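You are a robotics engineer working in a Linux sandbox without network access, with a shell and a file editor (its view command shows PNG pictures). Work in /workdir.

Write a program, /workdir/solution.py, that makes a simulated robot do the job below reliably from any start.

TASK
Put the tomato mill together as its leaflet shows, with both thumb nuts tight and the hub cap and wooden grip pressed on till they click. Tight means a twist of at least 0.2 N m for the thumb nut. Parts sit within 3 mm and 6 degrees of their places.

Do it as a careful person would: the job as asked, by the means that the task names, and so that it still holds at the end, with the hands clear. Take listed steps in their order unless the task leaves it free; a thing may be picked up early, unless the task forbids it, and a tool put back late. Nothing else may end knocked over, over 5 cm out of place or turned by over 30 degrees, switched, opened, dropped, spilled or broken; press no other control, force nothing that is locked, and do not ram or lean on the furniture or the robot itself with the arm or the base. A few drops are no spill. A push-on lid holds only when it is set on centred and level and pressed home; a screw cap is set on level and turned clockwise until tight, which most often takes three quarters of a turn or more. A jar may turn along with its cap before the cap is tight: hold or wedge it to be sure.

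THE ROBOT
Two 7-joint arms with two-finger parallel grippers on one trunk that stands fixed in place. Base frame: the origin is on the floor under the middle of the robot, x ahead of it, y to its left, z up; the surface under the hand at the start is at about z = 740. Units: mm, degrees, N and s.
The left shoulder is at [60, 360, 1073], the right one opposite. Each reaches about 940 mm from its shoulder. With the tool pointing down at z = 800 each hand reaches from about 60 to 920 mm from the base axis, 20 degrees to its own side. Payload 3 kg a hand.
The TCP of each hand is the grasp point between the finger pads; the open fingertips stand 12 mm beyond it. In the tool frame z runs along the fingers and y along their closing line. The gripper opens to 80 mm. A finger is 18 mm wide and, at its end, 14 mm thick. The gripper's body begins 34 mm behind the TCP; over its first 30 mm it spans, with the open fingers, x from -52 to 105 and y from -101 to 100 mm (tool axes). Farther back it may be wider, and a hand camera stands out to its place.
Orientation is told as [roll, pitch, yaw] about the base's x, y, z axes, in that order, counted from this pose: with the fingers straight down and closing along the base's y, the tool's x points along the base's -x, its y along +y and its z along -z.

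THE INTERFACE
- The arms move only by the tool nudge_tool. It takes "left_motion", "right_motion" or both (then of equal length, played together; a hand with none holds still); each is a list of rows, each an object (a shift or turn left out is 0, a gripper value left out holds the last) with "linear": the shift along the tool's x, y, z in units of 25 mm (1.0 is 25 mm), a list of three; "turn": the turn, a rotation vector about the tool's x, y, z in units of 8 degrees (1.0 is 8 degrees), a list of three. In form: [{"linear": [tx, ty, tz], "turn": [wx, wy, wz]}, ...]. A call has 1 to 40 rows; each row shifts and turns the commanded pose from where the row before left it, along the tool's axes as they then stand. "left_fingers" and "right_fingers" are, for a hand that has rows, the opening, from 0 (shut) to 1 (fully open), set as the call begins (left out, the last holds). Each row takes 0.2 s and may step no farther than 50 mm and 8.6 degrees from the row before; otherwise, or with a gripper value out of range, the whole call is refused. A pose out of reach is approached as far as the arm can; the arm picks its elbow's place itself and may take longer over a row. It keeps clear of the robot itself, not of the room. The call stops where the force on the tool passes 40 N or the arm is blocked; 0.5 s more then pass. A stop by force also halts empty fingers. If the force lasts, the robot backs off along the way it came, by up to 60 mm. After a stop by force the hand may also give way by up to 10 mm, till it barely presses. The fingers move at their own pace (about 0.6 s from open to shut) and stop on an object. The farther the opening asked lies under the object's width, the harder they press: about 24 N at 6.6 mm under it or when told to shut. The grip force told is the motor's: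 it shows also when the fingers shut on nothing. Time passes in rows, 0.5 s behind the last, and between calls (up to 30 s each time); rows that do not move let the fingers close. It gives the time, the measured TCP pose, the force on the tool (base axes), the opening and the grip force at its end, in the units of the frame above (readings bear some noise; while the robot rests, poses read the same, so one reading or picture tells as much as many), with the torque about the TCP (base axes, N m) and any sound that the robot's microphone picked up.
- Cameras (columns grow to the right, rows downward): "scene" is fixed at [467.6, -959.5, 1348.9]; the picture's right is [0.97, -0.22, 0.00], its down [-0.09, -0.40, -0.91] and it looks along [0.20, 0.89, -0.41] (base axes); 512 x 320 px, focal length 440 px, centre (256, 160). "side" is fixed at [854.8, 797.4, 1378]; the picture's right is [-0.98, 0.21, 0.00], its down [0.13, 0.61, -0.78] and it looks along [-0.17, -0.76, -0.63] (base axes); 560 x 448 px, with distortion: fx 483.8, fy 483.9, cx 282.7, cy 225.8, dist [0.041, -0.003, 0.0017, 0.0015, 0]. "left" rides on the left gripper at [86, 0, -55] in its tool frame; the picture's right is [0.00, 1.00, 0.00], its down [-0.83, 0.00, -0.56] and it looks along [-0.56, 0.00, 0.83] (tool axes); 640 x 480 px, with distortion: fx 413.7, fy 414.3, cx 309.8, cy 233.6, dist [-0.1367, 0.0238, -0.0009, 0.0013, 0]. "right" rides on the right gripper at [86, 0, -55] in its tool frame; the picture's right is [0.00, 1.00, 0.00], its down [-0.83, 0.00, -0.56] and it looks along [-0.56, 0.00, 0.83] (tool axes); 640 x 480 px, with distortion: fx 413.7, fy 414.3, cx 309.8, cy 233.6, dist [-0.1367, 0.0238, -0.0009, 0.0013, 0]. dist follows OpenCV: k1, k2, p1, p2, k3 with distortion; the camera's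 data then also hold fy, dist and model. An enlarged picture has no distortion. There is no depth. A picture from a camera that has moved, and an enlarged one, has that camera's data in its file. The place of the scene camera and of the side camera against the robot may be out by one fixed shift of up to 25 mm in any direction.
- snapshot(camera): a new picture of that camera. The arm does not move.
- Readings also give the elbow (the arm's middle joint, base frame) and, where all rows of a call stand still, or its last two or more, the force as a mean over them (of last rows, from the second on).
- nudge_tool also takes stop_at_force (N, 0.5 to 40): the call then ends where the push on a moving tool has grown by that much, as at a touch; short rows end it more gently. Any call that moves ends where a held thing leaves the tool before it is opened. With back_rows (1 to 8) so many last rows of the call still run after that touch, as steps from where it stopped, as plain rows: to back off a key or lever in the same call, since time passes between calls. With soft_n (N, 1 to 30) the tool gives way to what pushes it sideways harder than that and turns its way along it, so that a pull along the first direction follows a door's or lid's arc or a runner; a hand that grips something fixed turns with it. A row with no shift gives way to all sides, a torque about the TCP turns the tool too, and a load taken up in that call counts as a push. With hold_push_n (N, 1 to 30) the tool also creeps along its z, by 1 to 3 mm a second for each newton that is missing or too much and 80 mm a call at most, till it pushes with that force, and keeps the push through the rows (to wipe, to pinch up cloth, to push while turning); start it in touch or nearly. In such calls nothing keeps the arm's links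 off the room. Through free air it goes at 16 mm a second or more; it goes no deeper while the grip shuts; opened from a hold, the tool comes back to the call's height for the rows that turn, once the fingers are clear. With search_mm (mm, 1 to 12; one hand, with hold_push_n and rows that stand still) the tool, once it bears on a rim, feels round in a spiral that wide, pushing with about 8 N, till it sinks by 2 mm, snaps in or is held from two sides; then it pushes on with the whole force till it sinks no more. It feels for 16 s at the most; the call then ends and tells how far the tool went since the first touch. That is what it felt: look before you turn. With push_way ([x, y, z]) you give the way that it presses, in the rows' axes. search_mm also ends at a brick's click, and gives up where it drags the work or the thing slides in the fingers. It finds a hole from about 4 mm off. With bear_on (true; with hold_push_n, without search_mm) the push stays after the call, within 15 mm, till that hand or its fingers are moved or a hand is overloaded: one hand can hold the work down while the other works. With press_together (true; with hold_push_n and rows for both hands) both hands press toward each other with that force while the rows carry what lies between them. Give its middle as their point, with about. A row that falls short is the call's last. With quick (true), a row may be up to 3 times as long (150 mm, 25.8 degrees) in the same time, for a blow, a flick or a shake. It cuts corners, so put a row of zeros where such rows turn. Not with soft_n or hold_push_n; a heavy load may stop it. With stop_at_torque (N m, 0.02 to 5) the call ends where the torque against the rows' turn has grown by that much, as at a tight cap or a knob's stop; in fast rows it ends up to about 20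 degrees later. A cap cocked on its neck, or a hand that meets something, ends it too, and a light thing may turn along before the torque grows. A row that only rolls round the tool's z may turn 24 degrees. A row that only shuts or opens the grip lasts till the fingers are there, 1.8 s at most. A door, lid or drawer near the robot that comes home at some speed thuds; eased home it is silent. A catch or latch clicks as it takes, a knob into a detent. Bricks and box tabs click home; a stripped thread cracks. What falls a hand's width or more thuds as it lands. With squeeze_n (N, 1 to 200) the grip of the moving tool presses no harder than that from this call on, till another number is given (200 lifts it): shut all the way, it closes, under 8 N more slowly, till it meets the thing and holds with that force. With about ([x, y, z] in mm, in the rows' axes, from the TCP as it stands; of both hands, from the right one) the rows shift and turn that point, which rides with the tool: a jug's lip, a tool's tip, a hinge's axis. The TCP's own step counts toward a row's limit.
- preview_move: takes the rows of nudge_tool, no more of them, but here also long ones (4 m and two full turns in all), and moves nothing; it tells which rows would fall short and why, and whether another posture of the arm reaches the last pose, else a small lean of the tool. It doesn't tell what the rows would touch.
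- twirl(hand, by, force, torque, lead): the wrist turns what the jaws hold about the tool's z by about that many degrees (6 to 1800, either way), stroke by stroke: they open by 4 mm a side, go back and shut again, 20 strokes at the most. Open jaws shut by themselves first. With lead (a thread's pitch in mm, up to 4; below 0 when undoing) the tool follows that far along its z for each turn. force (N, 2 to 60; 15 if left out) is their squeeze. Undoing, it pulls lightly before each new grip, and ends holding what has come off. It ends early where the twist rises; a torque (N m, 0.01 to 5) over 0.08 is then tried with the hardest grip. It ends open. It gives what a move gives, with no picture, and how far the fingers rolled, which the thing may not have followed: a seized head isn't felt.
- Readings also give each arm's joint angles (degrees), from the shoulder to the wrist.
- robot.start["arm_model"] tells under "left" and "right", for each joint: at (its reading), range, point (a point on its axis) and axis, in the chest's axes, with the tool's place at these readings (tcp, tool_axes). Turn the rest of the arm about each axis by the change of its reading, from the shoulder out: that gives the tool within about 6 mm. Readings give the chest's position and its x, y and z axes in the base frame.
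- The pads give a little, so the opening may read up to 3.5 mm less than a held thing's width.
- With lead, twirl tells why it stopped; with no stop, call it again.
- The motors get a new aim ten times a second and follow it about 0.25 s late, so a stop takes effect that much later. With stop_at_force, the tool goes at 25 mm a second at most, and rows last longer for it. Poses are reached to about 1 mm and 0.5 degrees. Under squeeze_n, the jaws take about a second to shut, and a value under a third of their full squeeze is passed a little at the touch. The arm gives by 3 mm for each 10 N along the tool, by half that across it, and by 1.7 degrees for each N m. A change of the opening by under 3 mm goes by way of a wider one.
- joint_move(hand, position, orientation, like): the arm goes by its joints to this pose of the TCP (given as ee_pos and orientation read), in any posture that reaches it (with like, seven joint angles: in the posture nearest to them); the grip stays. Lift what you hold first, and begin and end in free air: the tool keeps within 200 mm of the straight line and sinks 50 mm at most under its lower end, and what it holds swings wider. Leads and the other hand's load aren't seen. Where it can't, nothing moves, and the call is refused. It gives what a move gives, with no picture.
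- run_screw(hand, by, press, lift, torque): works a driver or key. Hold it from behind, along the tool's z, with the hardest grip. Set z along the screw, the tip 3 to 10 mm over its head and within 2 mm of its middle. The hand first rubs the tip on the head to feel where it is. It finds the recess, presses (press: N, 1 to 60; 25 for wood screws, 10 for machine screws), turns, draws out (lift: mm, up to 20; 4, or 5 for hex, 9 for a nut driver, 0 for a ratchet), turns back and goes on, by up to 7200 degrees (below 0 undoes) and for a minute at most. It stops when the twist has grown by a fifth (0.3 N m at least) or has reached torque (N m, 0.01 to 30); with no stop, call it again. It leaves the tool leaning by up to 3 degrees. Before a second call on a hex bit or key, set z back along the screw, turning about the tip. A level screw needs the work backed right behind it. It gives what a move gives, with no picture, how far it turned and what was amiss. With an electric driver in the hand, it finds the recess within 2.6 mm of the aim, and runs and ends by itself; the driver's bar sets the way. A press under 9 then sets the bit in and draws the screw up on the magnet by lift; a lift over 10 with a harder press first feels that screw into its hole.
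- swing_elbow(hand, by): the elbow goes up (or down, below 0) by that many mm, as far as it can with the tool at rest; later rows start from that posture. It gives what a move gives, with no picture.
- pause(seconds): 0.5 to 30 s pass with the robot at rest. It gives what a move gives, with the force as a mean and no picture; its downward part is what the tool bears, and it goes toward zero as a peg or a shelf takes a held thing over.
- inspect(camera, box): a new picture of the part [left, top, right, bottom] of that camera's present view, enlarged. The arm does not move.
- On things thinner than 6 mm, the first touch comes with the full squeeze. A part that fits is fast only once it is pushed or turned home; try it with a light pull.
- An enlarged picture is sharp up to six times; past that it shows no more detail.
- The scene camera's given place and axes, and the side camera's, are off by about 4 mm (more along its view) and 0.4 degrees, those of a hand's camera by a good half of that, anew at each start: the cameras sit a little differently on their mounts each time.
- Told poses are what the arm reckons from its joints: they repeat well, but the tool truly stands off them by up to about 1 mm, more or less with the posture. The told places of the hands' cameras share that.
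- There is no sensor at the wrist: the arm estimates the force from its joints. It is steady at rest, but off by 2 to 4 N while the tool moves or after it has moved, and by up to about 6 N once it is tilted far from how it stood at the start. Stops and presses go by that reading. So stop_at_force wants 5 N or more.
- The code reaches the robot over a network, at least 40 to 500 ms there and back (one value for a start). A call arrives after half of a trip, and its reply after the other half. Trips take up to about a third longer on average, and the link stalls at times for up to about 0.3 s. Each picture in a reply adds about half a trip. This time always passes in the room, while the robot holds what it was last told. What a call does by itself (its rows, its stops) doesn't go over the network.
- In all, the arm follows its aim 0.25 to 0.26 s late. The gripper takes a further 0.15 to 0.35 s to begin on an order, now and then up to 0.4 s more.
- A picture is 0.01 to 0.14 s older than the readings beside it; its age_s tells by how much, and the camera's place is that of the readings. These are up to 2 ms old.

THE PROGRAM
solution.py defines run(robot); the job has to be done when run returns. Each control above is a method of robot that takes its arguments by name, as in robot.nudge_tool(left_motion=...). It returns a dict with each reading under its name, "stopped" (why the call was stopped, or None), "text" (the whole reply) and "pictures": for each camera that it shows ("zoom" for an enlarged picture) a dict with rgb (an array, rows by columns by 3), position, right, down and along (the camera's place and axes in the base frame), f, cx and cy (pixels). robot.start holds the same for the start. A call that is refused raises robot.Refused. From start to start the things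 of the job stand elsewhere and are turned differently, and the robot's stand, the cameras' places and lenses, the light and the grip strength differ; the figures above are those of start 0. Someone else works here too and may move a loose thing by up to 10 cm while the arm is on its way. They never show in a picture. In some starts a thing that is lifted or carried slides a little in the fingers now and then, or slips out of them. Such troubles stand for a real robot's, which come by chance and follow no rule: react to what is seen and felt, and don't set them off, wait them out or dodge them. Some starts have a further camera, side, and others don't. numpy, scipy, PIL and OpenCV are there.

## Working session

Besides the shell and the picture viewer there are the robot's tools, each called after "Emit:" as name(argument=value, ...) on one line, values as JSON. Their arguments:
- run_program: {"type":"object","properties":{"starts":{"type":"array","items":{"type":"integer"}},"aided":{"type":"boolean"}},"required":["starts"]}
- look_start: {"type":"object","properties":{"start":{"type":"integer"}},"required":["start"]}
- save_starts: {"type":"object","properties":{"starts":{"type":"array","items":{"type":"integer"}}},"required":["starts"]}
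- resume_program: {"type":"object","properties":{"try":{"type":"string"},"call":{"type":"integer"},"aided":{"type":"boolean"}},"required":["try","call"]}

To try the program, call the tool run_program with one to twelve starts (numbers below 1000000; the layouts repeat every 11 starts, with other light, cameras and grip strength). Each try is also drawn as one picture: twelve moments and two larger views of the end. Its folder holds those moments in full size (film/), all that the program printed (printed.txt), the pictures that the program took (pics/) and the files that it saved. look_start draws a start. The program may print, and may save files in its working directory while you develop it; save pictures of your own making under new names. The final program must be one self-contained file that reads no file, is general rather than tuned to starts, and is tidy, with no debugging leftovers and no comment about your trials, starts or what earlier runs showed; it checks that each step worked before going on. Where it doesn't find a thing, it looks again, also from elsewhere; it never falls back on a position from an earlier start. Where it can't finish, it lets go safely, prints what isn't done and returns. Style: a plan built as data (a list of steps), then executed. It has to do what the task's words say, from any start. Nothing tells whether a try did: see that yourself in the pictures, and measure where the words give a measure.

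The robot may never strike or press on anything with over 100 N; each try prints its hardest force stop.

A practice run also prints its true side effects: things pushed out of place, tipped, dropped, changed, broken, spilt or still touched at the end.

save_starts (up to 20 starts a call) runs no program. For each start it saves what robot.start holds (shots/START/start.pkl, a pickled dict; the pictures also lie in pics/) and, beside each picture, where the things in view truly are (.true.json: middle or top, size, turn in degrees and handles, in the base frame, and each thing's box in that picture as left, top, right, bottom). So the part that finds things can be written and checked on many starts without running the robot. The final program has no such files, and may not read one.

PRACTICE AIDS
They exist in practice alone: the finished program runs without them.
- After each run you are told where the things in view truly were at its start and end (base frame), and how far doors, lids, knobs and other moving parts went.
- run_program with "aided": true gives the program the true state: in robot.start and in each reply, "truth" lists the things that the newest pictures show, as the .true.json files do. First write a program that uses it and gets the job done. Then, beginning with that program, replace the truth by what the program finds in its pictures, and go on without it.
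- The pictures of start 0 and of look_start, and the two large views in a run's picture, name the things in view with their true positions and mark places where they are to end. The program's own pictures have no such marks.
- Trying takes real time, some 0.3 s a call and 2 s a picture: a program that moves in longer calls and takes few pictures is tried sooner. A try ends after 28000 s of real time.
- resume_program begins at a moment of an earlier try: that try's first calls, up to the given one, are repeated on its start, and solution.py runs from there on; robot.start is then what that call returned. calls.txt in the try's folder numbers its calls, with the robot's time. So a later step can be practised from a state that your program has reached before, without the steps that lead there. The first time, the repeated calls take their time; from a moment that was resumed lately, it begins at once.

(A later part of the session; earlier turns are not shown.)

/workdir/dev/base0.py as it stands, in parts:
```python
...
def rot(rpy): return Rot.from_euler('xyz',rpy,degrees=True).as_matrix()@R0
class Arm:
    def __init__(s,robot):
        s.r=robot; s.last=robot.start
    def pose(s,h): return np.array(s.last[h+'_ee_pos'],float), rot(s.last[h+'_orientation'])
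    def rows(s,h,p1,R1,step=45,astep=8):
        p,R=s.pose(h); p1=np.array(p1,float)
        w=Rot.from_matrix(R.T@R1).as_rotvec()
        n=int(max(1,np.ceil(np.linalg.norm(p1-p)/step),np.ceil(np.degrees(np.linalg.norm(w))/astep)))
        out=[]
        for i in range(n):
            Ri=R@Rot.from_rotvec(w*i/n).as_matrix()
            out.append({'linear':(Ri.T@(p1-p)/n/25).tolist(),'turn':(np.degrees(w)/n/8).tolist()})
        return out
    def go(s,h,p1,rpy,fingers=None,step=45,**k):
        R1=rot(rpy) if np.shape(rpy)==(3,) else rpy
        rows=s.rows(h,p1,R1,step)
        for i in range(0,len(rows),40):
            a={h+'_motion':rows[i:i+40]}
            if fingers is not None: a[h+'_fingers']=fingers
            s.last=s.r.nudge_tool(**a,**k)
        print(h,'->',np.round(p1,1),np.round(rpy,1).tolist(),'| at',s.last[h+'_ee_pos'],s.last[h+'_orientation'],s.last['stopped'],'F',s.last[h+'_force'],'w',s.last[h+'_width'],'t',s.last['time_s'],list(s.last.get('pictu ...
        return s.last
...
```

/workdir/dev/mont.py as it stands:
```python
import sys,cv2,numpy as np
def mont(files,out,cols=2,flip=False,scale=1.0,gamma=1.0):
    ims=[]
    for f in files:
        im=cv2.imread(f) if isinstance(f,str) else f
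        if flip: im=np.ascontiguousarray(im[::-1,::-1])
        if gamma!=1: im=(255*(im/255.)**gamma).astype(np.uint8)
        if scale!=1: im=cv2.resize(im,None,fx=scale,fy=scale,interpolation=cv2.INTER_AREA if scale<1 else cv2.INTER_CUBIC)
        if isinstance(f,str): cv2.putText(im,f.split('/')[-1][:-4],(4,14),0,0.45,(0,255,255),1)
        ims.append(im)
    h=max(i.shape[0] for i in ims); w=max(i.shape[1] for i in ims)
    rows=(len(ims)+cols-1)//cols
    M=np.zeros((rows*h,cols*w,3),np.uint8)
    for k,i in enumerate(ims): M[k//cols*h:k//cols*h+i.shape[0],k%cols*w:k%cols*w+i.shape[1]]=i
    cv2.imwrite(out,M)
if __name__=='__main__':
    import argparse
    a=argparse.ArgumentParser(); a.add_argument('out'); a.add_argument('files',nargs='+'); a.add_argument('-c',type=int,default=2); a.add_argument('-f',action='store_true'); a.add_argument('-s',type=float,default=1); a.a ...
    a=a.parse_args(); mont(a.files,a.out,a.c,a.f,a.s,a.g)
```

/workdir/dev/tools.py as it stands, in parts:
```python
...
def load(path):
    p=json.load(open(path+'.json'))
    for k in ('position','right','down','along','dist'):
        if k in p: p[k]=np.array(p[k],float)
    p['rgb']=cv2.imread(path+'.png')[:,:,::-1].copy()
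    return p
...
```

View /workdir/v/a.png

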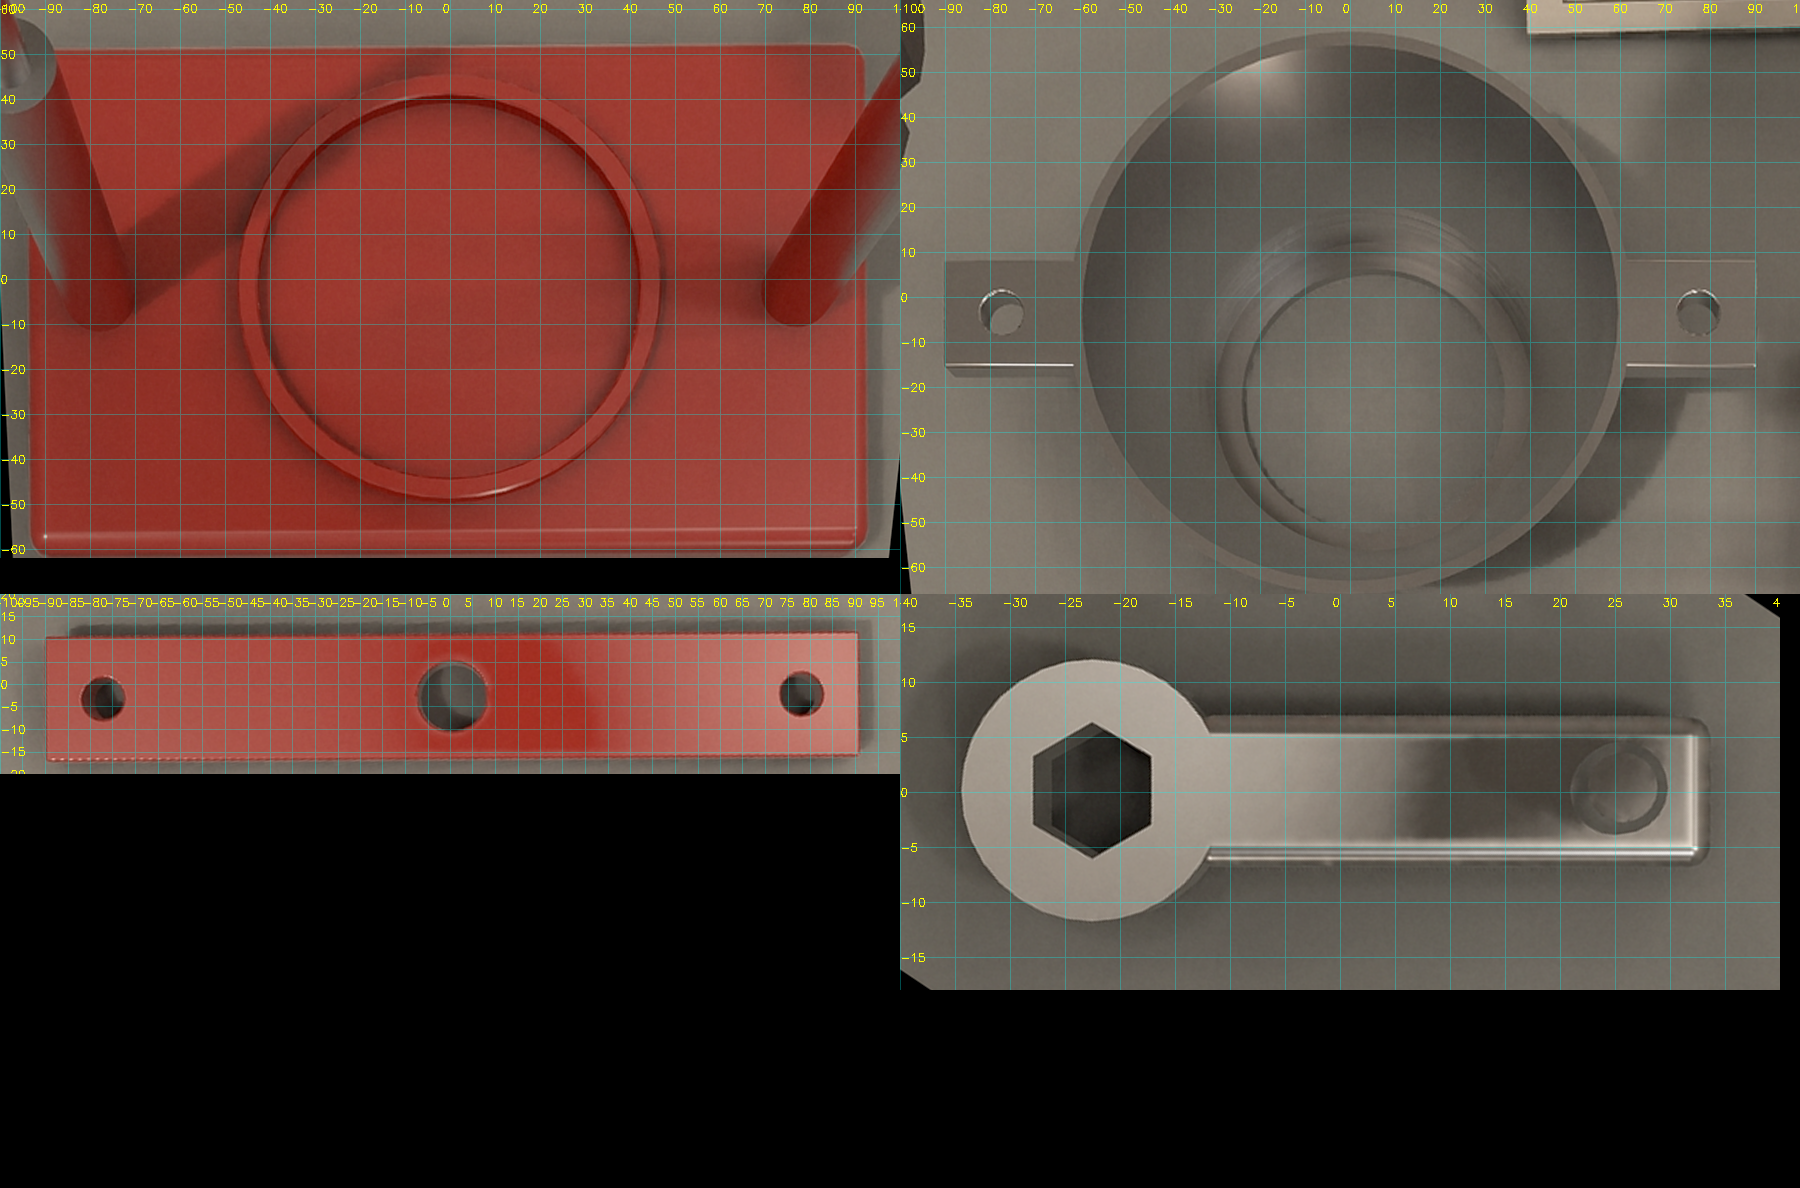

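View /workdir/v/b.png

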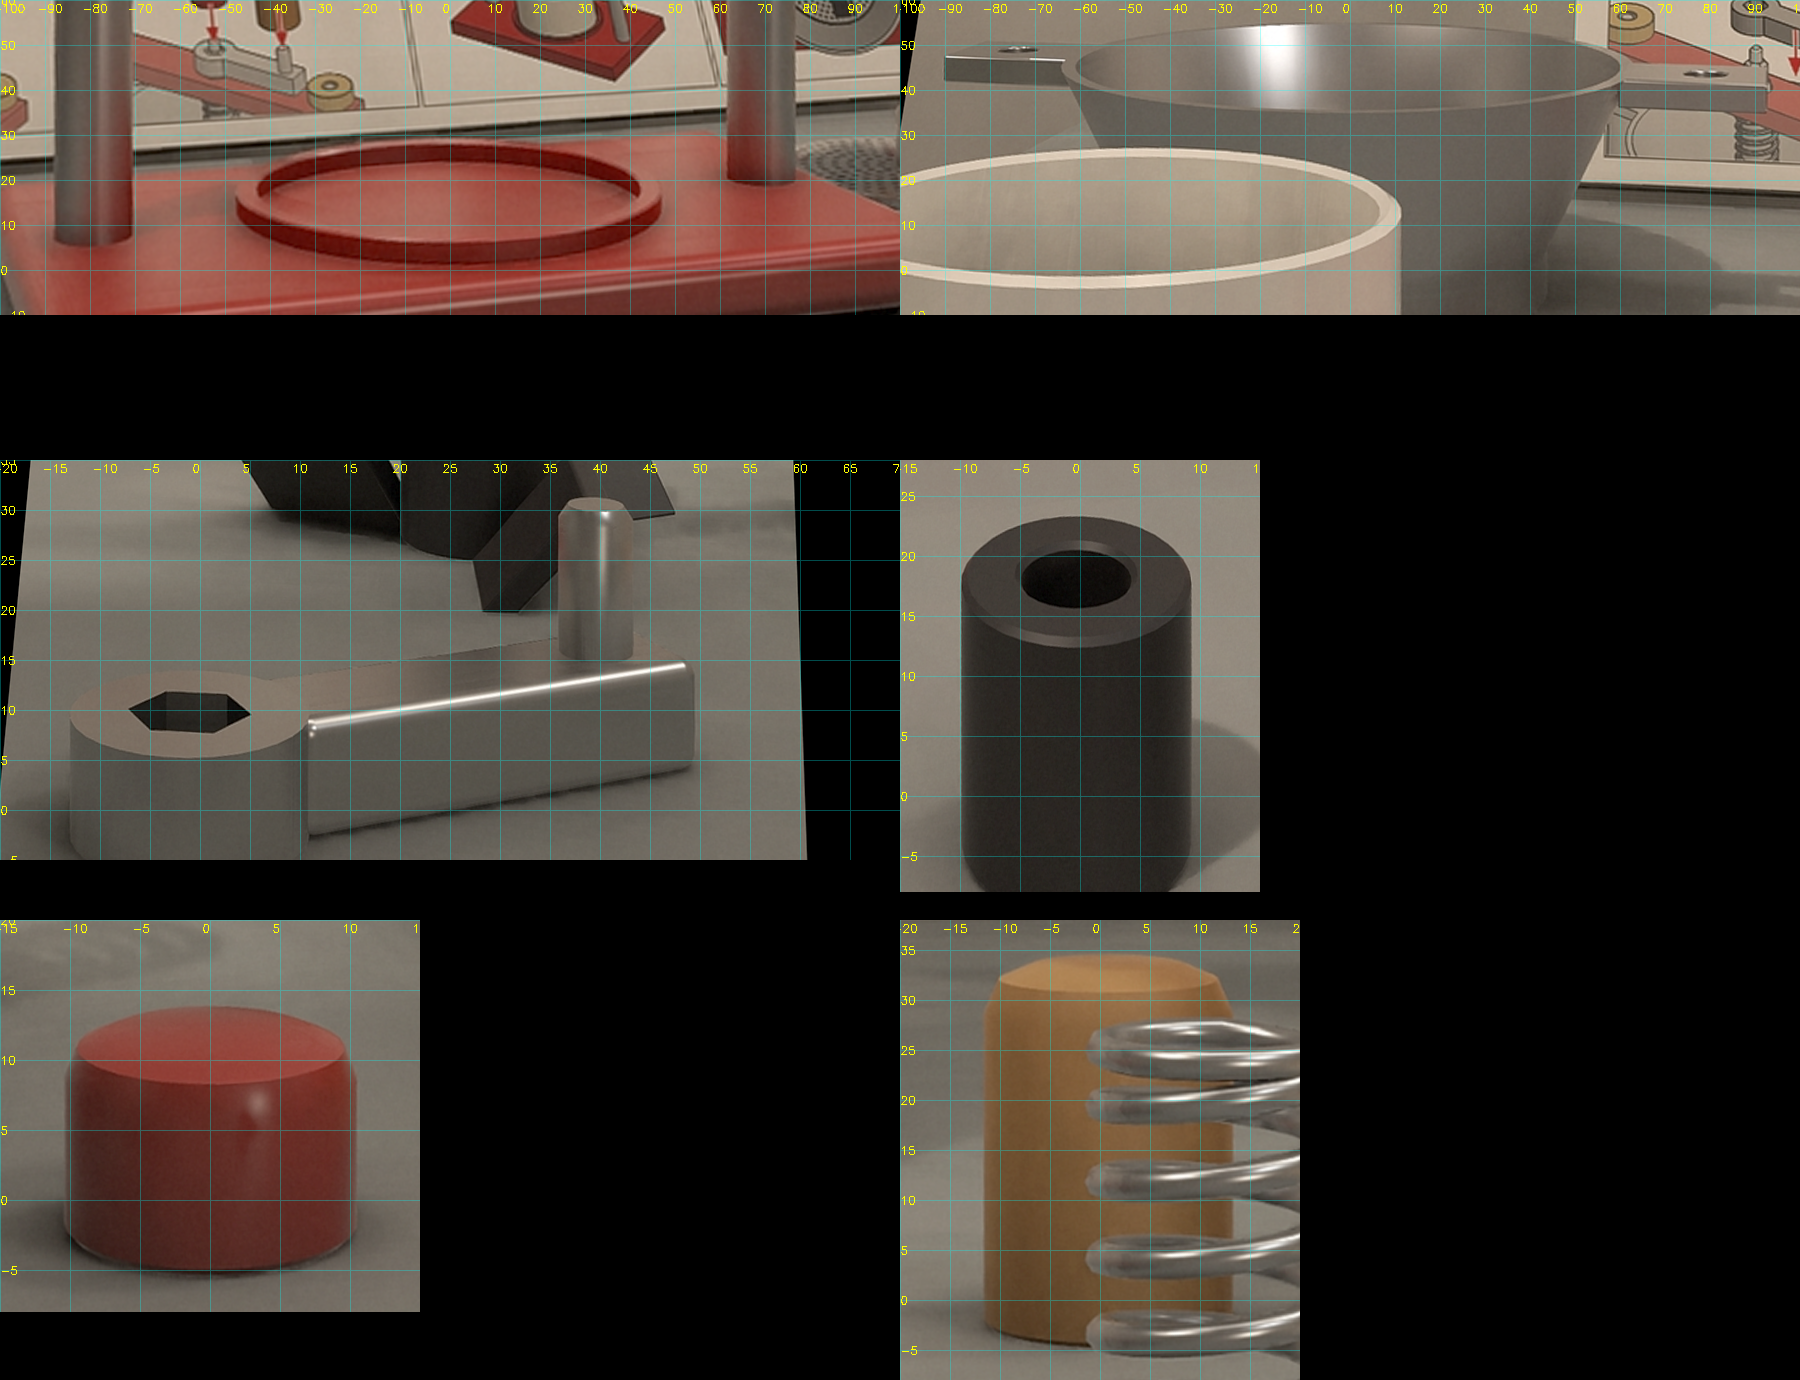

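```bash
cd /workdir && cat dev/base0.py > solution.py; cat >> solution.py <<'E'
def run(robot):
    a=Arm(robot)
    for P,o in (([700,150,950],[0,0,0]),([690,50,900],[0,0,30])):
        for i in range(4): a.go('left',P,o)
        for i in range(2):
            a.last=robot.nudge_tool(left_motion=[{}]); print('zero',a.last['left_ee_pos'],a.last['left_orientation'],a.last['left_force'])
    for d in (0.2,0.2,0.2,0.2,-0.2,-0.2,-0.2,-0.2):
        a.last=robot.nudge_tool(left_motion=[{'linear':[d/25,0,0]}]); print('step',d,a.last['left_ee_pos'],a.last['left_orientation'],a.last['left_force'])
    for P,o in (([820,40,920],[0,0,0]),([820,119,920],[0,0,0])):
        r=robot.preview_move(left_motion=a.rows('left',P,rot(o))); print(r['text']); print(r.keys())
    for P,o in (([878,-37,757],[0,-45,21]),([878,-37,757],[0,-35,21])):
        r=robot.preview_move(right_motion=a.rows('right',P,rot(o))); print(r['text'])
    a.go('left',[818,197,950],[0,-10,-10],0.5)
    a.go('left',[818,197,850],[0,-10,-10],0.5,step=15) if False else None
    a.go('left',[818,197,905],[0,-10,-10],0.5,step=15)
    print(robot.pause(seconds=1)['left_force'])
    a.last=robot.nudge_tool(left_motion=[{}],left_fingers=0); print(a.last['text'])
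    a.go('left',[818,197,910],[0,-10,-10],step=2)
    r=robot.pause(seconds=1); print(r['left_force'],r['left_torque'])
    r=robot.snapshot(camera='scene'); print(r['truth'][0])
    a.go('left',[818,197,905],[0,-10,-10],step=2)
    a.go('left',[818,197,905],[0,-10,-10],0.5)
    a.go('left',[800,197,990],[0,-10,-10],0.5)
E
```

```text
(no output)
```

Emit:
run_program(starts=[0], aided=true)

```text
start 0: the program ran to its end; ended at 32 s after 34 calls; force stops 0; side effects: none; picture: runs/005_start0/film.png
truly, at the start (base frame, mm): mill stand middle [819.0, 119.0, 828.0], turned -89.0 degrees; catch cup middle [705.0, 332.0, 766.0], turned -82.0 degrees; mill bowl middle [860.0, 332.0, 765.0], turned -90.0 degrees; sieve disc middle [878.0, -37.0, 750.0], turned -85.0 degrees; paddle spindle middle [768.0, -77.0, 791.0], turned -83.0 degrees; steel spring middle [789.0, -148.0, 760.0], turned -71.0 degrees; bridge bar middle [700.0, 154.0, 746.0], turned -98.0 degrees; spacer sleeve middle [580.0, 129.0, 751.0], turned -86.0 degrees; spacer sleeve middle [604.0, 188.0, 751.0], turned -55.0 degrees; crank arm middle [672.0, -78.0, 754.0], turned -56.0 degrees; thumb nut middle [628.0, 68.0, 747.0], turned -33.0 degrees; thumb nut middle [709.0, 14.0, 747.0], turned -19.0 degrees; hub cap middle [719.0, -163.0, 747.0], turned -124.0 degrees; wooden grip middle [876.0, -149.0, 758.0], turned -91.0 degrees; drying rod middle [810.0, -222.0, 758.0], turned -90.0 degrees; drying rod middle [810.0, -249.0, 758.0], turned -90.0 degrees
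truly, at the end (base frame, mm): mill stand middle [819.0, 119.0, 828.0], turned -89.0 degrees; catch cup middle [705.0, 332.0, 766.0], turned -82.0 degrees; mill bowl middle [860.0, 332.0, 765.0], turned -90.0 degrees; sieve disc middle [878.0, -37.0, 750.0], turned -85.0 degrees; paddle spindle middle [768.0, -77.0, 791.0], turned -83.0 degrees; steel spring middle [789.0, -148.0, 760.0], turned -71.0 degrees; bridge bar middle [700.0, 154.0, 746.0], turned -98.0 degrees; spacer sleeve middle [580.0, 129.0, 751.0], turned -86.0 degrees; spacer sleeve middle [604.0, 188.0, 751.0], turned -55.0 degrees; crank arm middle [672.0, -78.0, 754.0], turned -56.0 degrees; thumb nut middle [628.0, 68.0, 747.0], turned -33.0 degrees; thumb nut middle [709.0, 14.0, 747.0], turned -19.0 degrees; hub cap middle [719.0, -163.0, 747.0], turned -124.0 degrees; wooden grip middle [876.0, -149.0, 758.0], turned -91.0 degrees; mill leaflet middle [1054.0, 85.0, 873.0], turned -89.0 degrees; drying rod middle [810.0, -222.0, 758.0], turned -90.0 degrees
2] [-0.6, -0.2, 0.2]
step -0.2 [689.4, 50.0, 900.4] [-0.4, -0.3, 30.2] [-1.0, -0.2, 0.2]
step -0.2 [689.4, 49.9, 900.4] [-0.4, -0.3, 30.2] [-1.0, -0.7, 0.0]
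step -0.2 [689.4, 50.0, 900.4] [-0.4, -0.3, 30.2] [-1.5, -0.7, -0.2]
step -0.2 [689.4, 50.0, 900.4] [-0.4, -0.3, 30.2] [-1.2, -0.6, -0.3]
left hand would fall short: row 4 (row 4: the arm is stretched; short by 21.0 mm and 5.0 degrees; no clear posture reaches the last pose from here; it does with the tool turned by [0.0, -30.0, 0.0] degrees about the base axes)
dict_keys(['stopped', 'text', 'left hand would fall short', 'truth', 'pictures'])
every row is in reach
dict_keys(['stopped', 'text', 'every row is in reach', 'truth', 'pictures'])
every row is in reach
every row is in reach
left -> [818 197 950] [0, -10, -10] | at [819.1, 195.9, 951.0] [0.2, -9.9, -9.9] None F [-1.8, -0.3, 0.5] w 40.0 t 20.6 []
left -> [818 197 905] [0, -10, -10] | at [817.4, 198.3, 904.5] [0.2, -9.9, -9.9] None F [-1.6, 0.6, 0.2] w 40.0 t 22.8 []
[-1.5, 0.7, 0.0]
time_s: 25.6
left_ee_pos: [817.1, 197.6, 904.7]
left_orientation: [0.1, -9.9, -10.4]
left_force: [-2.1, -1.5, -0.7]
left_mean force: [-1.88, -0.03, -0.46]
left_torque: [-0.1, -0.26, -0.03]
left_width: 7.6
left_gripper_force: 24.0
left_joint angles: [8.2, 46.3, 5.5, 76.7, -5.7, 47.4, 4.7]
left_elbow: [341.1, 312.1, 1232.1]
right_ee_pos: [555.7, -183.3, 1034.3]
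right_orientation: [0.0, 0.0, 0.0]
right_force: [-0.6, -0.9, 0.3]
right_mean force: [-0.55, -1.05, 0.63]
right_torque: [0.15, 0.07, 0.02]
right_width: 79.9
right_gripper_force: 0.0
right_joint angles: [13.7, -1.3, 5.9, 125.8, 0.2, 55.5, 19.5]
right_elbow: [131.0, -334.1, 1391.0]
left joints allow a turn about the tool's z of: [230.0, -130.0]
chest position: [-0.0, -0.2, 1073.1]
chest axes: [[1.0, 0.0, 0.0], [0.0, 1.0, 0.0001], [0.0, -0.0001, 1.0]]
left -> [818 197 910] [0, -10, -10] | at [817.1, 197.6, 904.7] [0.0, -9.9, -9.7] None F [-1.1, -3.3, -7.2] w 7.6 t 26.8 []
[-1.3, -3.0, -6.5] [0.1, -0.07, -0.05]
{'name': 'mill stand', 'centre': [819.0, 119.0, 828.0], 'size': [190.0, 115.0, 176.0], 'yaw': -89.0, 'tilt': 0, 'foot_top_z': [740.0, 916.0]}
left -> [818 197 905] [0, -10, -10] | at [817.2, 197.6, 904.7] [0.0, -9.9, -10.3] None F [-4.8, -0.2, -6.2] w 7.4 t 29.4 []
left -> [818 197 905] [0, -10, -10] | at [819.9, 196.8, 910.6] [0.0, -10.4, -9.8] None F [-1.9, -0.2, 0.5] w 40.3 t 31.1 []
left -> [800 197 990] [0, -10, -10] | at [800.2, 197.0, 990.0] [0.0, -10.2, -9.8] None F [-1.3, -0.5, -0.8] w 40.3 t 32.4 []
```

```bash
cd /workdir && cat runs/005*/printed.txt
```

```text
left -> [700 150 950] [0, 0, 0] | at [700.5, 149.9, 950.0] [0.0, 0.2, 0.0] None F [-1.7, 0.2, -0.3] w 79.9 t 1.4 []
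left -> [700 150 950] [0, 0, 0] | at [700.3, 149.7, 949.5] [0.0, 0.0, 0.0] None F [-1.2, -0.4, 0.0] w 79.9 t 2.2 []
left -> [700 150 950] [0, 0, 0] | at [699.1, 149.9, 950.6] [0.0, 0.0, 0.0] None F [-0.8, 0.1, -1.4] w 79.9 t 3.0 []
left -> [700 150 950] [0, 0, 0] | at [700.3, 150.1, 949.5] [0.0, 0.0, 0.0] None F [-2.5, 1.2, -1.1] w 79.9 t 4.0 []
zero [700.5, 150.6, 949.6] [0.0, 0.0, 0.0] [-2.6, 0.7, -0.7]
zero [700.5, 150.6, 949.6] [0.0, 0.0, 0.0] [-2.6, 0.6, -0.4]
left -> [690  50 900] [0, 0, 30] | at [690.1, 51.1, 899.6] [0.1, 0.0, 30.4] None F [-2.2, 1.3, 1.9] w 79.9 t 7.0 []
left -> [690  50 900] [0, 0, 30] | at [690.1, 48.7, 900.1] [0.0, 0.1, 29.7] None F [-2.4, 1.6, 1.1] w 79.9 t 7.9 []
left -> [690  50 900] [0, 0, 30] | at [690.2, 49.7, 900.0] [0.0, 0.1, 29.7] None F [-2.8, 1.3, 0.8] w 79.9 t 8.7 []
left -> [690  50 900] [0, 0, 30] | at [689.7, 50.8, 900.8] [-0.5, -0.4, 30.2] None F [-0.6, 0.7, 0.6] w 79.9 t 9.5 []
zero [689.6, 50.9, 900.4] [-0.4, -0.3, 30.2] [0.0, 0.3, 0.0]
zero [689.6, 50.9, 900.4] [-0.4, -0.3, 30.2] [0.0, 0.5, -0.1]
step 0.2 [689.6, 50.9, 900.4] [-0.4, -0.3, 30.2] [0.2, 0.6, -0.1]
step 0.2 [689.3, 49.9, 900.4] [-0.4, -0.3, 30.2] [-0.7, 0.1, 0.1]
step 0.2 [689.4, 49.9, 900.4] [-0.4, -0.3, 30.2] [-0.9, -0.3, 0.1]
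step 0.2 [689.4, 50.0, 900.4] [-0.4, -0.3, 30.2] [-0.6, -0.2, 0.2]
step -0.2 [689.4, 50.0, 900.4] [-0.4, -0.3, 30.2] [-1.0, -0.2, 0.2]
step -0.2 [689.4, 49.9, 900.4] [-0.4, -0.3, 30.2] [-1.0, -0.7, 0.0]
step -0.2 [689.4, 50.0, 900.4] [-0.4, -0.3, 30.2] [-1.5, -0.7, -0.2]
step -0.2 [689.4, 50.0, 900.4] [-0.4, -0.3, 30.2] [-1.2, -0.6, -0.3]
left hand would fall short: row 4 (row 4: the arm is stretched; short by 21.0 mm and 5.0 degrees; no clear posture reaches the last pose from here; it does with the tool turned by [0.0, -30.0, 0.0] degrees about the base axes)
dict_keys(['stopped', 'text', 'left hand would fall short', 'truth', 'pictures'])
every row is in reach
dict_keys(['stopped', 'text', 'every row is in reach', 'truth', 'pictures'])
every row is in reach
every row is in reach
left -> [818 197 950] [0, -10, -10] | at [819.1, 195.9, 951.0] [0.2, -9.9, -9.9] None F [-1.8, -0.3, 0.5] w 40.0 t 20.6 []
left -> [818 197 905] [0, -10, -10] | at [817.4, 198.3, 904.5] [0.2, -9.9, -9.9] None F [-1.6, 0.6, 0.2] w 40.0 t 22.8 []
[-1.5, 0.7, 0.0]
time_s: 25.6
left_ee_pos: [817.1, 197.6, 904.7]
left_orientation: [0.1, -9.9, -10.4]
left_force: [-2.1, -1.5, -0.7]
left_mean force: [-1.88, -0.03, -0.46]
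left_torque: [-0.1, -0.26, -0.03]
left_width: 7.6
left_gripper_force: 24.0
left_joint angles: [8.2, 46.3, 5.5, 76.7, -5.7, 47.4, 4.7]
left_elbow: [341.1, 312.1, 1232.1]
right_ee_pos: [555.7, -183.3, 1034.3]
right_orientation: [0.0, 0.0, 0.0]
right_force: [-0.6, -0.9, 0.3]
right_mean force: [-0.55, -1.05, 0.63]
right_torque: [0.15, 0.07, 0.02]
right_width: 79.9
right_gripper_force: 0.0
right_joint angles: [13.7, -1.3, 5.9, 125.8, 0.2, 55.5, 19.5]
right_elbow: [131.0, -334.1, 1391.0]
left joints allow a turn about the tool's z of: [230.0, -130.0]
chest position: [-0.0, -0.2, 1073.1]
chest axes: [[1.0, 0.0, 0.0], [0.0, 1.0, 0.0001], [0.0, -0.0001, 1.0]]
left -> [818 197 910] [0, -10, -10] | at [817.1, 197.6, 904.7] [0.0, -9.9, -9.7] None F [-1.1, -3.3, -7.2] w 7.6 t 26.8 []
[-1.3, -3.0, -6.5] [0.1, -0.07, -0.05]
{'name': 'mill stand', 'centre': [819.0, 119.0, 828.0], 'size': [190.0, 115.0, 176.0], 'yaw': -89.0, 'tilt': 0, 'foot_top_z': [740.0, 916.0]}
left -> [818 197 905] [0, -10, -10] | at [817.2, 197.6, 904.7] [0.0, -9.9, -10.3] None F [-4.8, -0.2, -6.2] w 7.4 t 29.4 []
left -> [818 197 905] [0, -10, -10] | at [819.9, 196.8, 910.6] [0.0, -10.4, -9.8] None F [-1.9, -0.2, 0.5] w 40.3 t 31.1 []
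left -> [800 197 990] [0, -10, -10] | at [800.2, 197.0, 990.0] [0.0, -10.2, -9.8] None F [-1.3, -0.5, -0.8] w 40.3 t 32.4 []
```

```bash
cd /workdir && python3 - <<'E'
s=open('dev/base0.py').read()
s=s.replace("s.r=robot; s.last=robot.start","s.r=robot; s.last=robot.start; s.cmd={h:s.pose(h) for h in ('left','right')}")
s=s.replace("p,R=s.pose(h); p1=np.array(p1,float)","p,R=s.cmd[h]; p1=np.array(p1,float)")
s=s.replace("        print(h,'->'","        s.cmd[h]=s.pose(h) if s.last['stopped'] else (np.array(p1,float),R1)\n        print(h,'->'")
s=s.replace(",list(s.last.get('pictures',{})))",")")
open('dev/base0.py','w').write(s)
E
cat dev/base0.py > solution.py; cat >> solution.py <<'E'
def run(robot):
    a=Arm(robot)
    for P,o in (([700,150,950],[0,0,0]),([690,50,900],[0,0,30]),([790,120,920],[0,0,30])):
        for i in range(3): a.go('left',P,o)
        for d in (0.4,0.8,1.2,1.6,2.0,1.6,1.2,0.8,0.4,0): a.go('left',np.array(P)+[d,0,0],o)
    a.go('left',[818,197,950],[0,-10,-10],0.5)
    a.go('left',[818,197,890],[0,-10,-10],0.5,step=15)
    a.go('left',[818,197,890],[0,-10,-10],0)
    a.go('left',[818,197,890],[0,-10,-10],0)
    for z in (893,896,899,902,890):
        a.go('left',[818,197,z],[0,-10,-10],step=2)
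    for x in (815,812,809,818):
        a.go('left',[x,197,890],[0,-10,-10],step=2)
    r=robot.snapshot(camera='scene'); print(r['truth'][0])
    a.go('left',[818,197,890],[0,-10,-10],0.5)
    a.go('left',[800,197,990],[0,-10,-10],0.5)
E
```

```text
(no output)
```

Emit:
run_program(starts=[0], aided=true)

```text
start 0: the program ran to its end; ended at 54 s after 55 calls; force stops 0; side effects: none; picture: runs/006_start0/film.png
truly, at the start (base frame, mm): mill stand middle [819.0, 119.0, 828.0], turned -89.0 degrees; catch cup middle [705.0, 332.0, 766.0], turned -82.0 degrees; mill bowl middle [860.0, 332.0, 765.0], turned -90.0 degrees; sieve disc middle [878.0, -37.0, 750.0], turned -85.0 degrees; paddle spindle middle [768.0, -77.0, 791.0], turned -83.0 degrees; steel spring middle [789.0, -148.0, 760.0], turned -71.0 degrees; bridge bar middle [700.0, 154.0, 746.0], turned -98.0 degrees; spacer sleeve middle [580.0, 129.0, 751.0], turned -86.0 degrees; spacer sleeve middle [604.0, 188.0, 751.0], turned -55.0 degrees; crank arm middle [672.0, -78.0, 754.0], turned -56.0 degrees; thumb nut middle [628.0, 68.0, 747.0], turned -33.0 degrees; thumb nut middle [709.0, 14.0, 747.0], turned -19.0 degrees; hub cap middle [719.0, -163.0, 747.0], turned -124.0 degrees; wooden grip middle [876.0, -149.0, 758.0], turned -91.0 degrees; drying rod middle [810.0, -222.0, 758.0], turned -90.0 degrees; drying rod middle [810.0, -249.0, 758.0], turned -90.0 degrees
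truly, at the end (base frame, mm): mill stand middle [820.0, 123.0, 828.0], turned -89.0 degrees; catch cup middle [705.0, 332.0, 766.0], turned -82.0 degrees; mill bowl middle [860.0, 332.0, 765.0], turned -90.0 degrees; sieve disc middle [878.0, -37.0, 750.0], turned -85.0 degrees; paddle spindle middle [768.0, -77.0, 791.0], turned -83.0 degrees; steel spring middle [789.0, -148.0, 760.0], turned -71.0 degrees; bridge bar middle [700.0, 154.0, 746.0], turned -98.0 degrees; spacer sleeve middle [580.0, 129.0, 751.0], turned -86.0 degrees; spacer sleeve middle [604.0, 188.0, 751.0], turned -55.0 degrees; crank arm middle [672.0, -78.0, 754.0], turned -56.0 degrees; thumb nut middle [628.0, 68.0, 747.0], turned -33.0 degrees; thumb nut middle [709.0, 14.0, 747.0], turned -19.0 degrees; hub cap middle [719.0, -163.0, 747.0], turned -124.0 degrees; wooden grip middle [876.0, -149.0, 758.0], turned -91.0 degrees; mill leaflet middle [1054.0, 85.0, 873.0], turned -89.0 degrees; drying rod middle [810.0, -222.0, 758.0], turned -90.0 degrees
119.4, 919.7] [-0.1, 0.0, 30.1] None F [-1.8, 0.5, 1.2] w 79.9 t 31.5
left -> [791.2 120.  920. ] [0, 0, 30] | at [791.5, 119.4, 919.7] [-0.1, 0.0, 30.1] None F [-1.8, 0.5, 1.3] w 79.9 t 32.3
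left -> [790.8 120.  920. ] [0, 0, 30] | at [791.5, 119.4, 919.7] [-0.1, 0.0, 30.1] None F [-2.3, 0.5, 1.1] w 79.9 t 33.1
left -> [790.4 120.  920. ] [0, 0, 30] | at [790.4, 119.8, 919.8] [-0.1, 0.0, 30.1] None F [-2.8, -0.2, 1.0] w 79.9 t 34.0
left -> [790 120 920] [0, 0, 30] | at [790.4, 119.9, 919.8] [-0.1, 0.0, 30.1] None F [-2.9, 0.0, 0.7] w 79.9 t 34.8
left -> [818 197 950] [0, -10, -10] | at [817.6, 196.6, 949.7] [-0.1, -10.0, -10.1] None F [-2.2, -1.8, 0.1] w 40.0 t 36.6
left -> [818 197 890] [0, -10, -10] | at [818.3, 196.4, 890.4] [-0.1, -10.0, -9.9] None F [-2.2, -1.0, 1.9] w 40.0 t 38.0
left -> [818 197 890] [0, -10, -10] | at [818.1, 197.0, 890.1] [0.0, -10.0, -9.9] None F [-1.7, 0.9, 1.4] w 7.6 t 39.2
left -> [818 197 890] [0, -10, -10] | at [818.1, 197.0, 890.1] [0.0, -10.0, -9.9] None F [-1.7, 1.6, 1.4] w 7.6 t 40.0
left -> [818 197 893] [0, -10, -10] | at [818.1, 197.0, 890.1] [0.0, -9.9, -9.9] None F [0.2, 2.2, -3.2] w 7.6 t 41.0
left -> [818 197 896] [0, -10, -10] | at [817.6, 197.1, 890.1] [0.0, -9.7, -9.9] None F [-1.2, 2.1, -7.0] w 7.6 t 42.0
left -> [818 197 899] [0, -10, -10] | at [818.2, 195.6, 892.0] [0.4, -9.7, -10.1] None F [-2.5, -2.0, -15.4] w 7.6 t 43.0
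left -> [818 197 902] [0, -10, -10] | at [818.0, 194.9, 893.3] [0.6, -9.7, -10.1] None F [-1.8, -2.1, -18.9] w 7.7 t 44.0
left -> [818 197 890] [0, -10, -10] | at [819.7, 198.2, 890.3] [0.0, -10.1, -9.9] None F [-3.0, 1.9, -4.5] w 7.6 t 45.9
left -> [815 197 890] [0, -10, -10] | at [817.6, 198.8, 890.4] [0.0, -10.2, -9.8] None F [0.6, 3.5, -4.8] w 7.6 t 46.9
left -> [812 197 890] [0, -10, -10] | at [814.4, 199.1, 890.5] [0.0, -10.3, -9.8] None F [2.1, 3.6, -5.4] w 7.6 t 47.9
left -> [809 197 890] [0, -10, -10] | at [811.7, 199.4, 890.6] [0.0, -10.3, -9.7] None F [1.1, 5.7, -5.8] w 7.6 t 49.0
left -> [818 197 890] [0, -10, -10] | at [818.5, 200.6, 890.8] [0.1, -10.1, -9.9] None F [-6.2, 7.2, -2.4] w 7.6 t 50.6
{'name': 'mill stand', 'centre': [820.0, 123.0, 828.0], 'size': [190.0, 115.0, 176.0], 'yaw': -89.0, 'tilt': 0, 'foot_top_z': [740.0, 916.0]}
left -> [818 197 890] [0, -10, -10] | at [818.8, 200.8, 891.0] [0.0, -10.1, -10.0] None F [-0.2, -0.8, 0.2] w 39.6 t 52.8
left -> [800 197 990] [0, -10, -10] | at [799.6, 196.6, 990.8] [0.0, -10.2, -10.0] None F [-0.8, -0.1, 0.2] w 39.6 t 54.3
```

```bash
cd /workdir && cat runs/006*/printed.txt | head -42
```

```text
left -> [700 150 950] [0, 0, 0] | at [699.6, 150.0, 950.4] [0.0, 0.0, 0.0] None F [-1.0, -0.4, 0.1] w 79.9 t 2.2
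left -> [700 150 950] [0, 0, 0] | at [700.7, 149.8, 949.3] [0.0, 0.1, 0.0] None F [-2.9, 1.0, -1.4] w 79.9 t 3.8
left -> [700 150 950] [0, 0, 0] | at [700.2, 149.7, 950.0] [0.0, 0.0, 0.0] None F [-2.3, 1.1, -1.6] w 79.9 t 4.6
left -> [700.4 150.  950. ] [0, 0, 0] | at [700.2, 149.7, 950.0] [0.0, 0.0, 0.0] None F [-2.5, 1.1, -1.0] w 79.9 t 5.4
left -> [700.8 150.  950. ] [0, 0, 0] | at [701.2, 149.7, 950.2] [0.0, 0.0, 0.0] None F [-2.6, 1.3, 0.2] w 79.9 t 6.2
left -> [701.2 150.  950. ] [0, 0, 0] | at [701.2, 149.7, 950.1] [0.0, 0.0, 0.0] None F [-2.5, 1.4, -0.6] w 79.9 t 7.0
left -> [701.6 150.  950. ] [0, 0, 0] | at [701.2, 149.7, 950.1] [0.0, 0.0, 0.0] None F [-2.7, 1.4, -0.4] w 79.9 t 7.8
left -> [702. 150. 950.] [0, 0, 0] | at [702.4, 149.4, 950.0] [0.0, 0.0, 0.0] None F [-2.6, 0.7, 0.9] w 79.9 t 8.6
left -> [701.6 150.  950. ] [0, 0, 0] | at [702.4, 149.4, 950.1] [0.0, 0.0, 0.0] None F [-2.8, 0.8, 1.1] w 79.9 t 9.4
left -> [701.2 150.  950. ] [0, 0, 0] | at [701.2, 149.7, 949.9] [0.0, 0.0, 0.0] None F [-1.4, -0.2, 0.1] w 79.9 t 10.2
left -> [700.8 150.  950. ] [0, 0, 0] | at [701.2, 149.7, 949.9] [0.0, 0.0, 0.0] None F [-1.5, 0.3, 0.1] w 79.9 t 11.0
left -> [700.4 150.  950. ] [0, 0, 0] | at [701.2, 149.7, 949.9] [0.0, 0.0, 0.0] None F [-1.2, 0.4, 0.1] w 79.9 t 11.8
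left -> [700 150 950] [0, 0, 0] | at [700.4, 149.9, 950.1] [0.0, 0.0, 0.0] None F [-0.6, 0.1, -0.4] w 79.9 t 12.7
left -> [690  50 900] [0, 0, 30] | at [690.6, 49.8, 900.3] [0.0, 0.0, 30.4] None F [-0.7, 0.6, 1.1] w 79.9 t 14.1
left -> [690  50 900] [0, 0, 30] | at [690.4, 49.6, 900.3] [-0.1, 0.0, 30.1] None F [-1.8, 0.2, 0.5] w 79.9 t 14.9
left -> [690  50 900] [0, 0, 30] | at [690.4, 49.5, 900.3] [-0.1, 0.0, 30.1] None F [-2.0, 0.3, 0.4] w 79.9 t 15.7
left -> [690.4  50.  900. ] [0, 0, 30] | at [690.4, 49.5, 900.3] [-0.1, 0.0, 30.1] None F [-2.2, -0.1, 0.1] w 79.9 t 16.5
left -> [690.8  50.  900. ] [0, 0, 30] | at [690.4, 49.6, 900.3] [-0.1, 0.0, 30.1] None F [-2.0, -0.4, -0.1] w 79.9 t 17.3
left -> [691.2  50.  900. ] [0, 0, 30] | at [691.5, 49.3, 900.0] [-0.1, 0.0, 30.1] None F [-2.2, -0.3, -1.1] w 79.9 t 18.1
left -> [691.6  50.  900. ] [0, 0, 30] | at [691.4, 49.3, 900.1] [-0.1, 0.0, 30.1] None F [-2.0, -0.2, -0.8] w 79.9 t 18.9
left -> [692.  50. 900.] [0, 0, 30] | at [691.5, 49.3, 900.1] [-0.1, 0.0, 30.1] None F [-2.2, -0.3, -0.7] w 79.9 t 19.8
left -> [691.6  50.  900. ] [0, 0, 30] | at [691.4, 49.3, 900.1] [-0.1, 0.0, 30.1] None F [-2.2, -0.3, -0.6] w 79.9 t 20.6
left -> [691.2  50.  900. ] [0, 0, 30] | at [691.5, 49.3, 900.1] [-0.1, 0.0, 30.1] None F [-2.4, -0.5, -0.3] w 79.9 t 21.4
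left -> [690.8  50.  900. ] [0, 0, 30] | at [691.4, 49.3, 900.1] [-0.1, 0.0, 30.1] None F [-2.1, -0.5, -0.2] w 79.9 t 22.2
left -> [690.4  50.  900. ] [0, 0, 30] | at [690.2, 49.4, 900.3] [-0.1, 0.0, 30.1] None F [-2.8, 0.6, -1.5] w 79.9 t 23.0
left -> [690  50 900] [0, 0, 30] | at [690.3, 49.5, 900.1] [-0.1, 0.0, 30.1] None F [-2.3, 0.5, -1.1] w 79.9 t 23.8
left -> [790 120 920] [0, 0, 30] | at [789.3, 119.1, 919.8] [-0.1, 0.2, 29.9] None F [-2.0, -0.8, 0.0] w 79.9 t 25.0
left -> [790 120 920] [0, 0, 30] | at [789.5, 120.2, 919.6] [-0.1, 0.0, 30.1] None F [-1.3, 0.3, 0.2] w 79.9 t 25.8
left -> [790 120 920] [0, 0, 30] | at [789.5, 120.2, 919.7] [-0.1, 0.0, 30.1] None F [-0.8, -0.1, 0.4] w 79.9 t 26.6
left -> [790.4 120.  920. ] [0, 0, 30] | at [790.5, 120.0, 919.4] [-0.1, 0.0, 30.1] None F [-0.9, 0.2, 0.4] w 79.9 t 27.4
left -> [790.8 120.  920. ] [0, 0, 30] | at [790.5, 120.1, 919.4] [-0.1, 0.0, 30.1] None F [-0.9, 0.9, 0.2] w 79.9 t 28.3
left -> [791.2 120.  920. ] [0, 0, 30] | at [791.5, 119.4, 919.7] [-0.1, 0.0, 30.1] None F [-1.2, 0.7, 0.8] w 79.9 t 29.1
left -> [791.6 120.  920. ] [0, 0, 30] | at [791.5, 119.4, 919.7] [-0.1, 0.0, 30.1] None F [-1.6, 0.4, 0.9] w 79.9 t 29.9
left -> [792. 120. 920.] [0, 0, 30] | at [791.5, 119.4, 919.7] [-0.1, 0.0, 30.1] None F [-1.9, 0.6, 1.0] w 79.9 t 30.7
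left -> [791.6 120.  920. ] [0, 0, 30] | at [791.5, 119.4, 919.7] [-0.1, 0.0, 30.1] None F [-1.8, 0.5, 1.2] w 79.9 t 31.5
left -> [791.2 120.  920. ] [0, 0, 30] | at [791.5, 119.4, 919.7] [-0.1, 0.0, 30.1] None F [-1.8, 0.5, 1.3] w 79.9 t 32.3
left -> [790.8 120.  920. ] [0, 0, 30] | at [791.5, 119.4, 919.7] [-0.1, 0.0, 30.1] None F [-2.3, 0.5, 1.1] w 79.9 t 33.1
left -> [790.4 120.  920. ] [0, 0, 30] | at [790.4, 119.8, 919.8] [-0.1, 0.0, 30.1] None F [-2.8, -0.2, 1.0] w 79.9 t 34.0
left -> [790 120 920] [0, 0, 30] | at [790.4, 119.9, 919.8] [-0.1, 0.0, 30.1] None F [-2.9, 0.0, 0.7] w 79.9 t 34.8
left -> [818 197 950] [0, -10, -10] | at [817.6, 196.6, 949.7] [-0.1, -10.0, -10.1] None F [-2.2, -1.8, 0.1] w 40.0 t 36.6
left -> [818 197 890] [0, -10, -10] | at [818.3, 196.4, 890.4] [-0.1, -10.0, -9.9] None F [-2.2, -1.0, 1.9] w 40.0 t 38.0
left -> [818 197 890] [0, -10, -10] | at [818.1, 197.0, 890.1] [0.0, -10.0, -9.9] None F [-1.7, 0.9, 1.4] w 7.6 t 39.2
```

```bash
cd /workdir && python3 - <<'E'
import sys,pickle; sys.path.insert(0,'dev')
from tools import *
ims=[]
for i in range(20):
    s=pickle.load(open(f'shots/{i}/start.pkl','rb'))
    h='left' if i%2 else 'right'
    im=s['pictures'][h]['rgb'][::-1,::-1,::-1].copy(); cv2.putText(im,f"{i} f={s['pictures'][h]['f']} k={s['pictures'][h]['dist'][0]}",(5,470),0,0.8,(0,255,255),2); ims.append(im)
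mont(ims,'v/a.png',5,scale=0.6)
E
```

```text
(no output)
```

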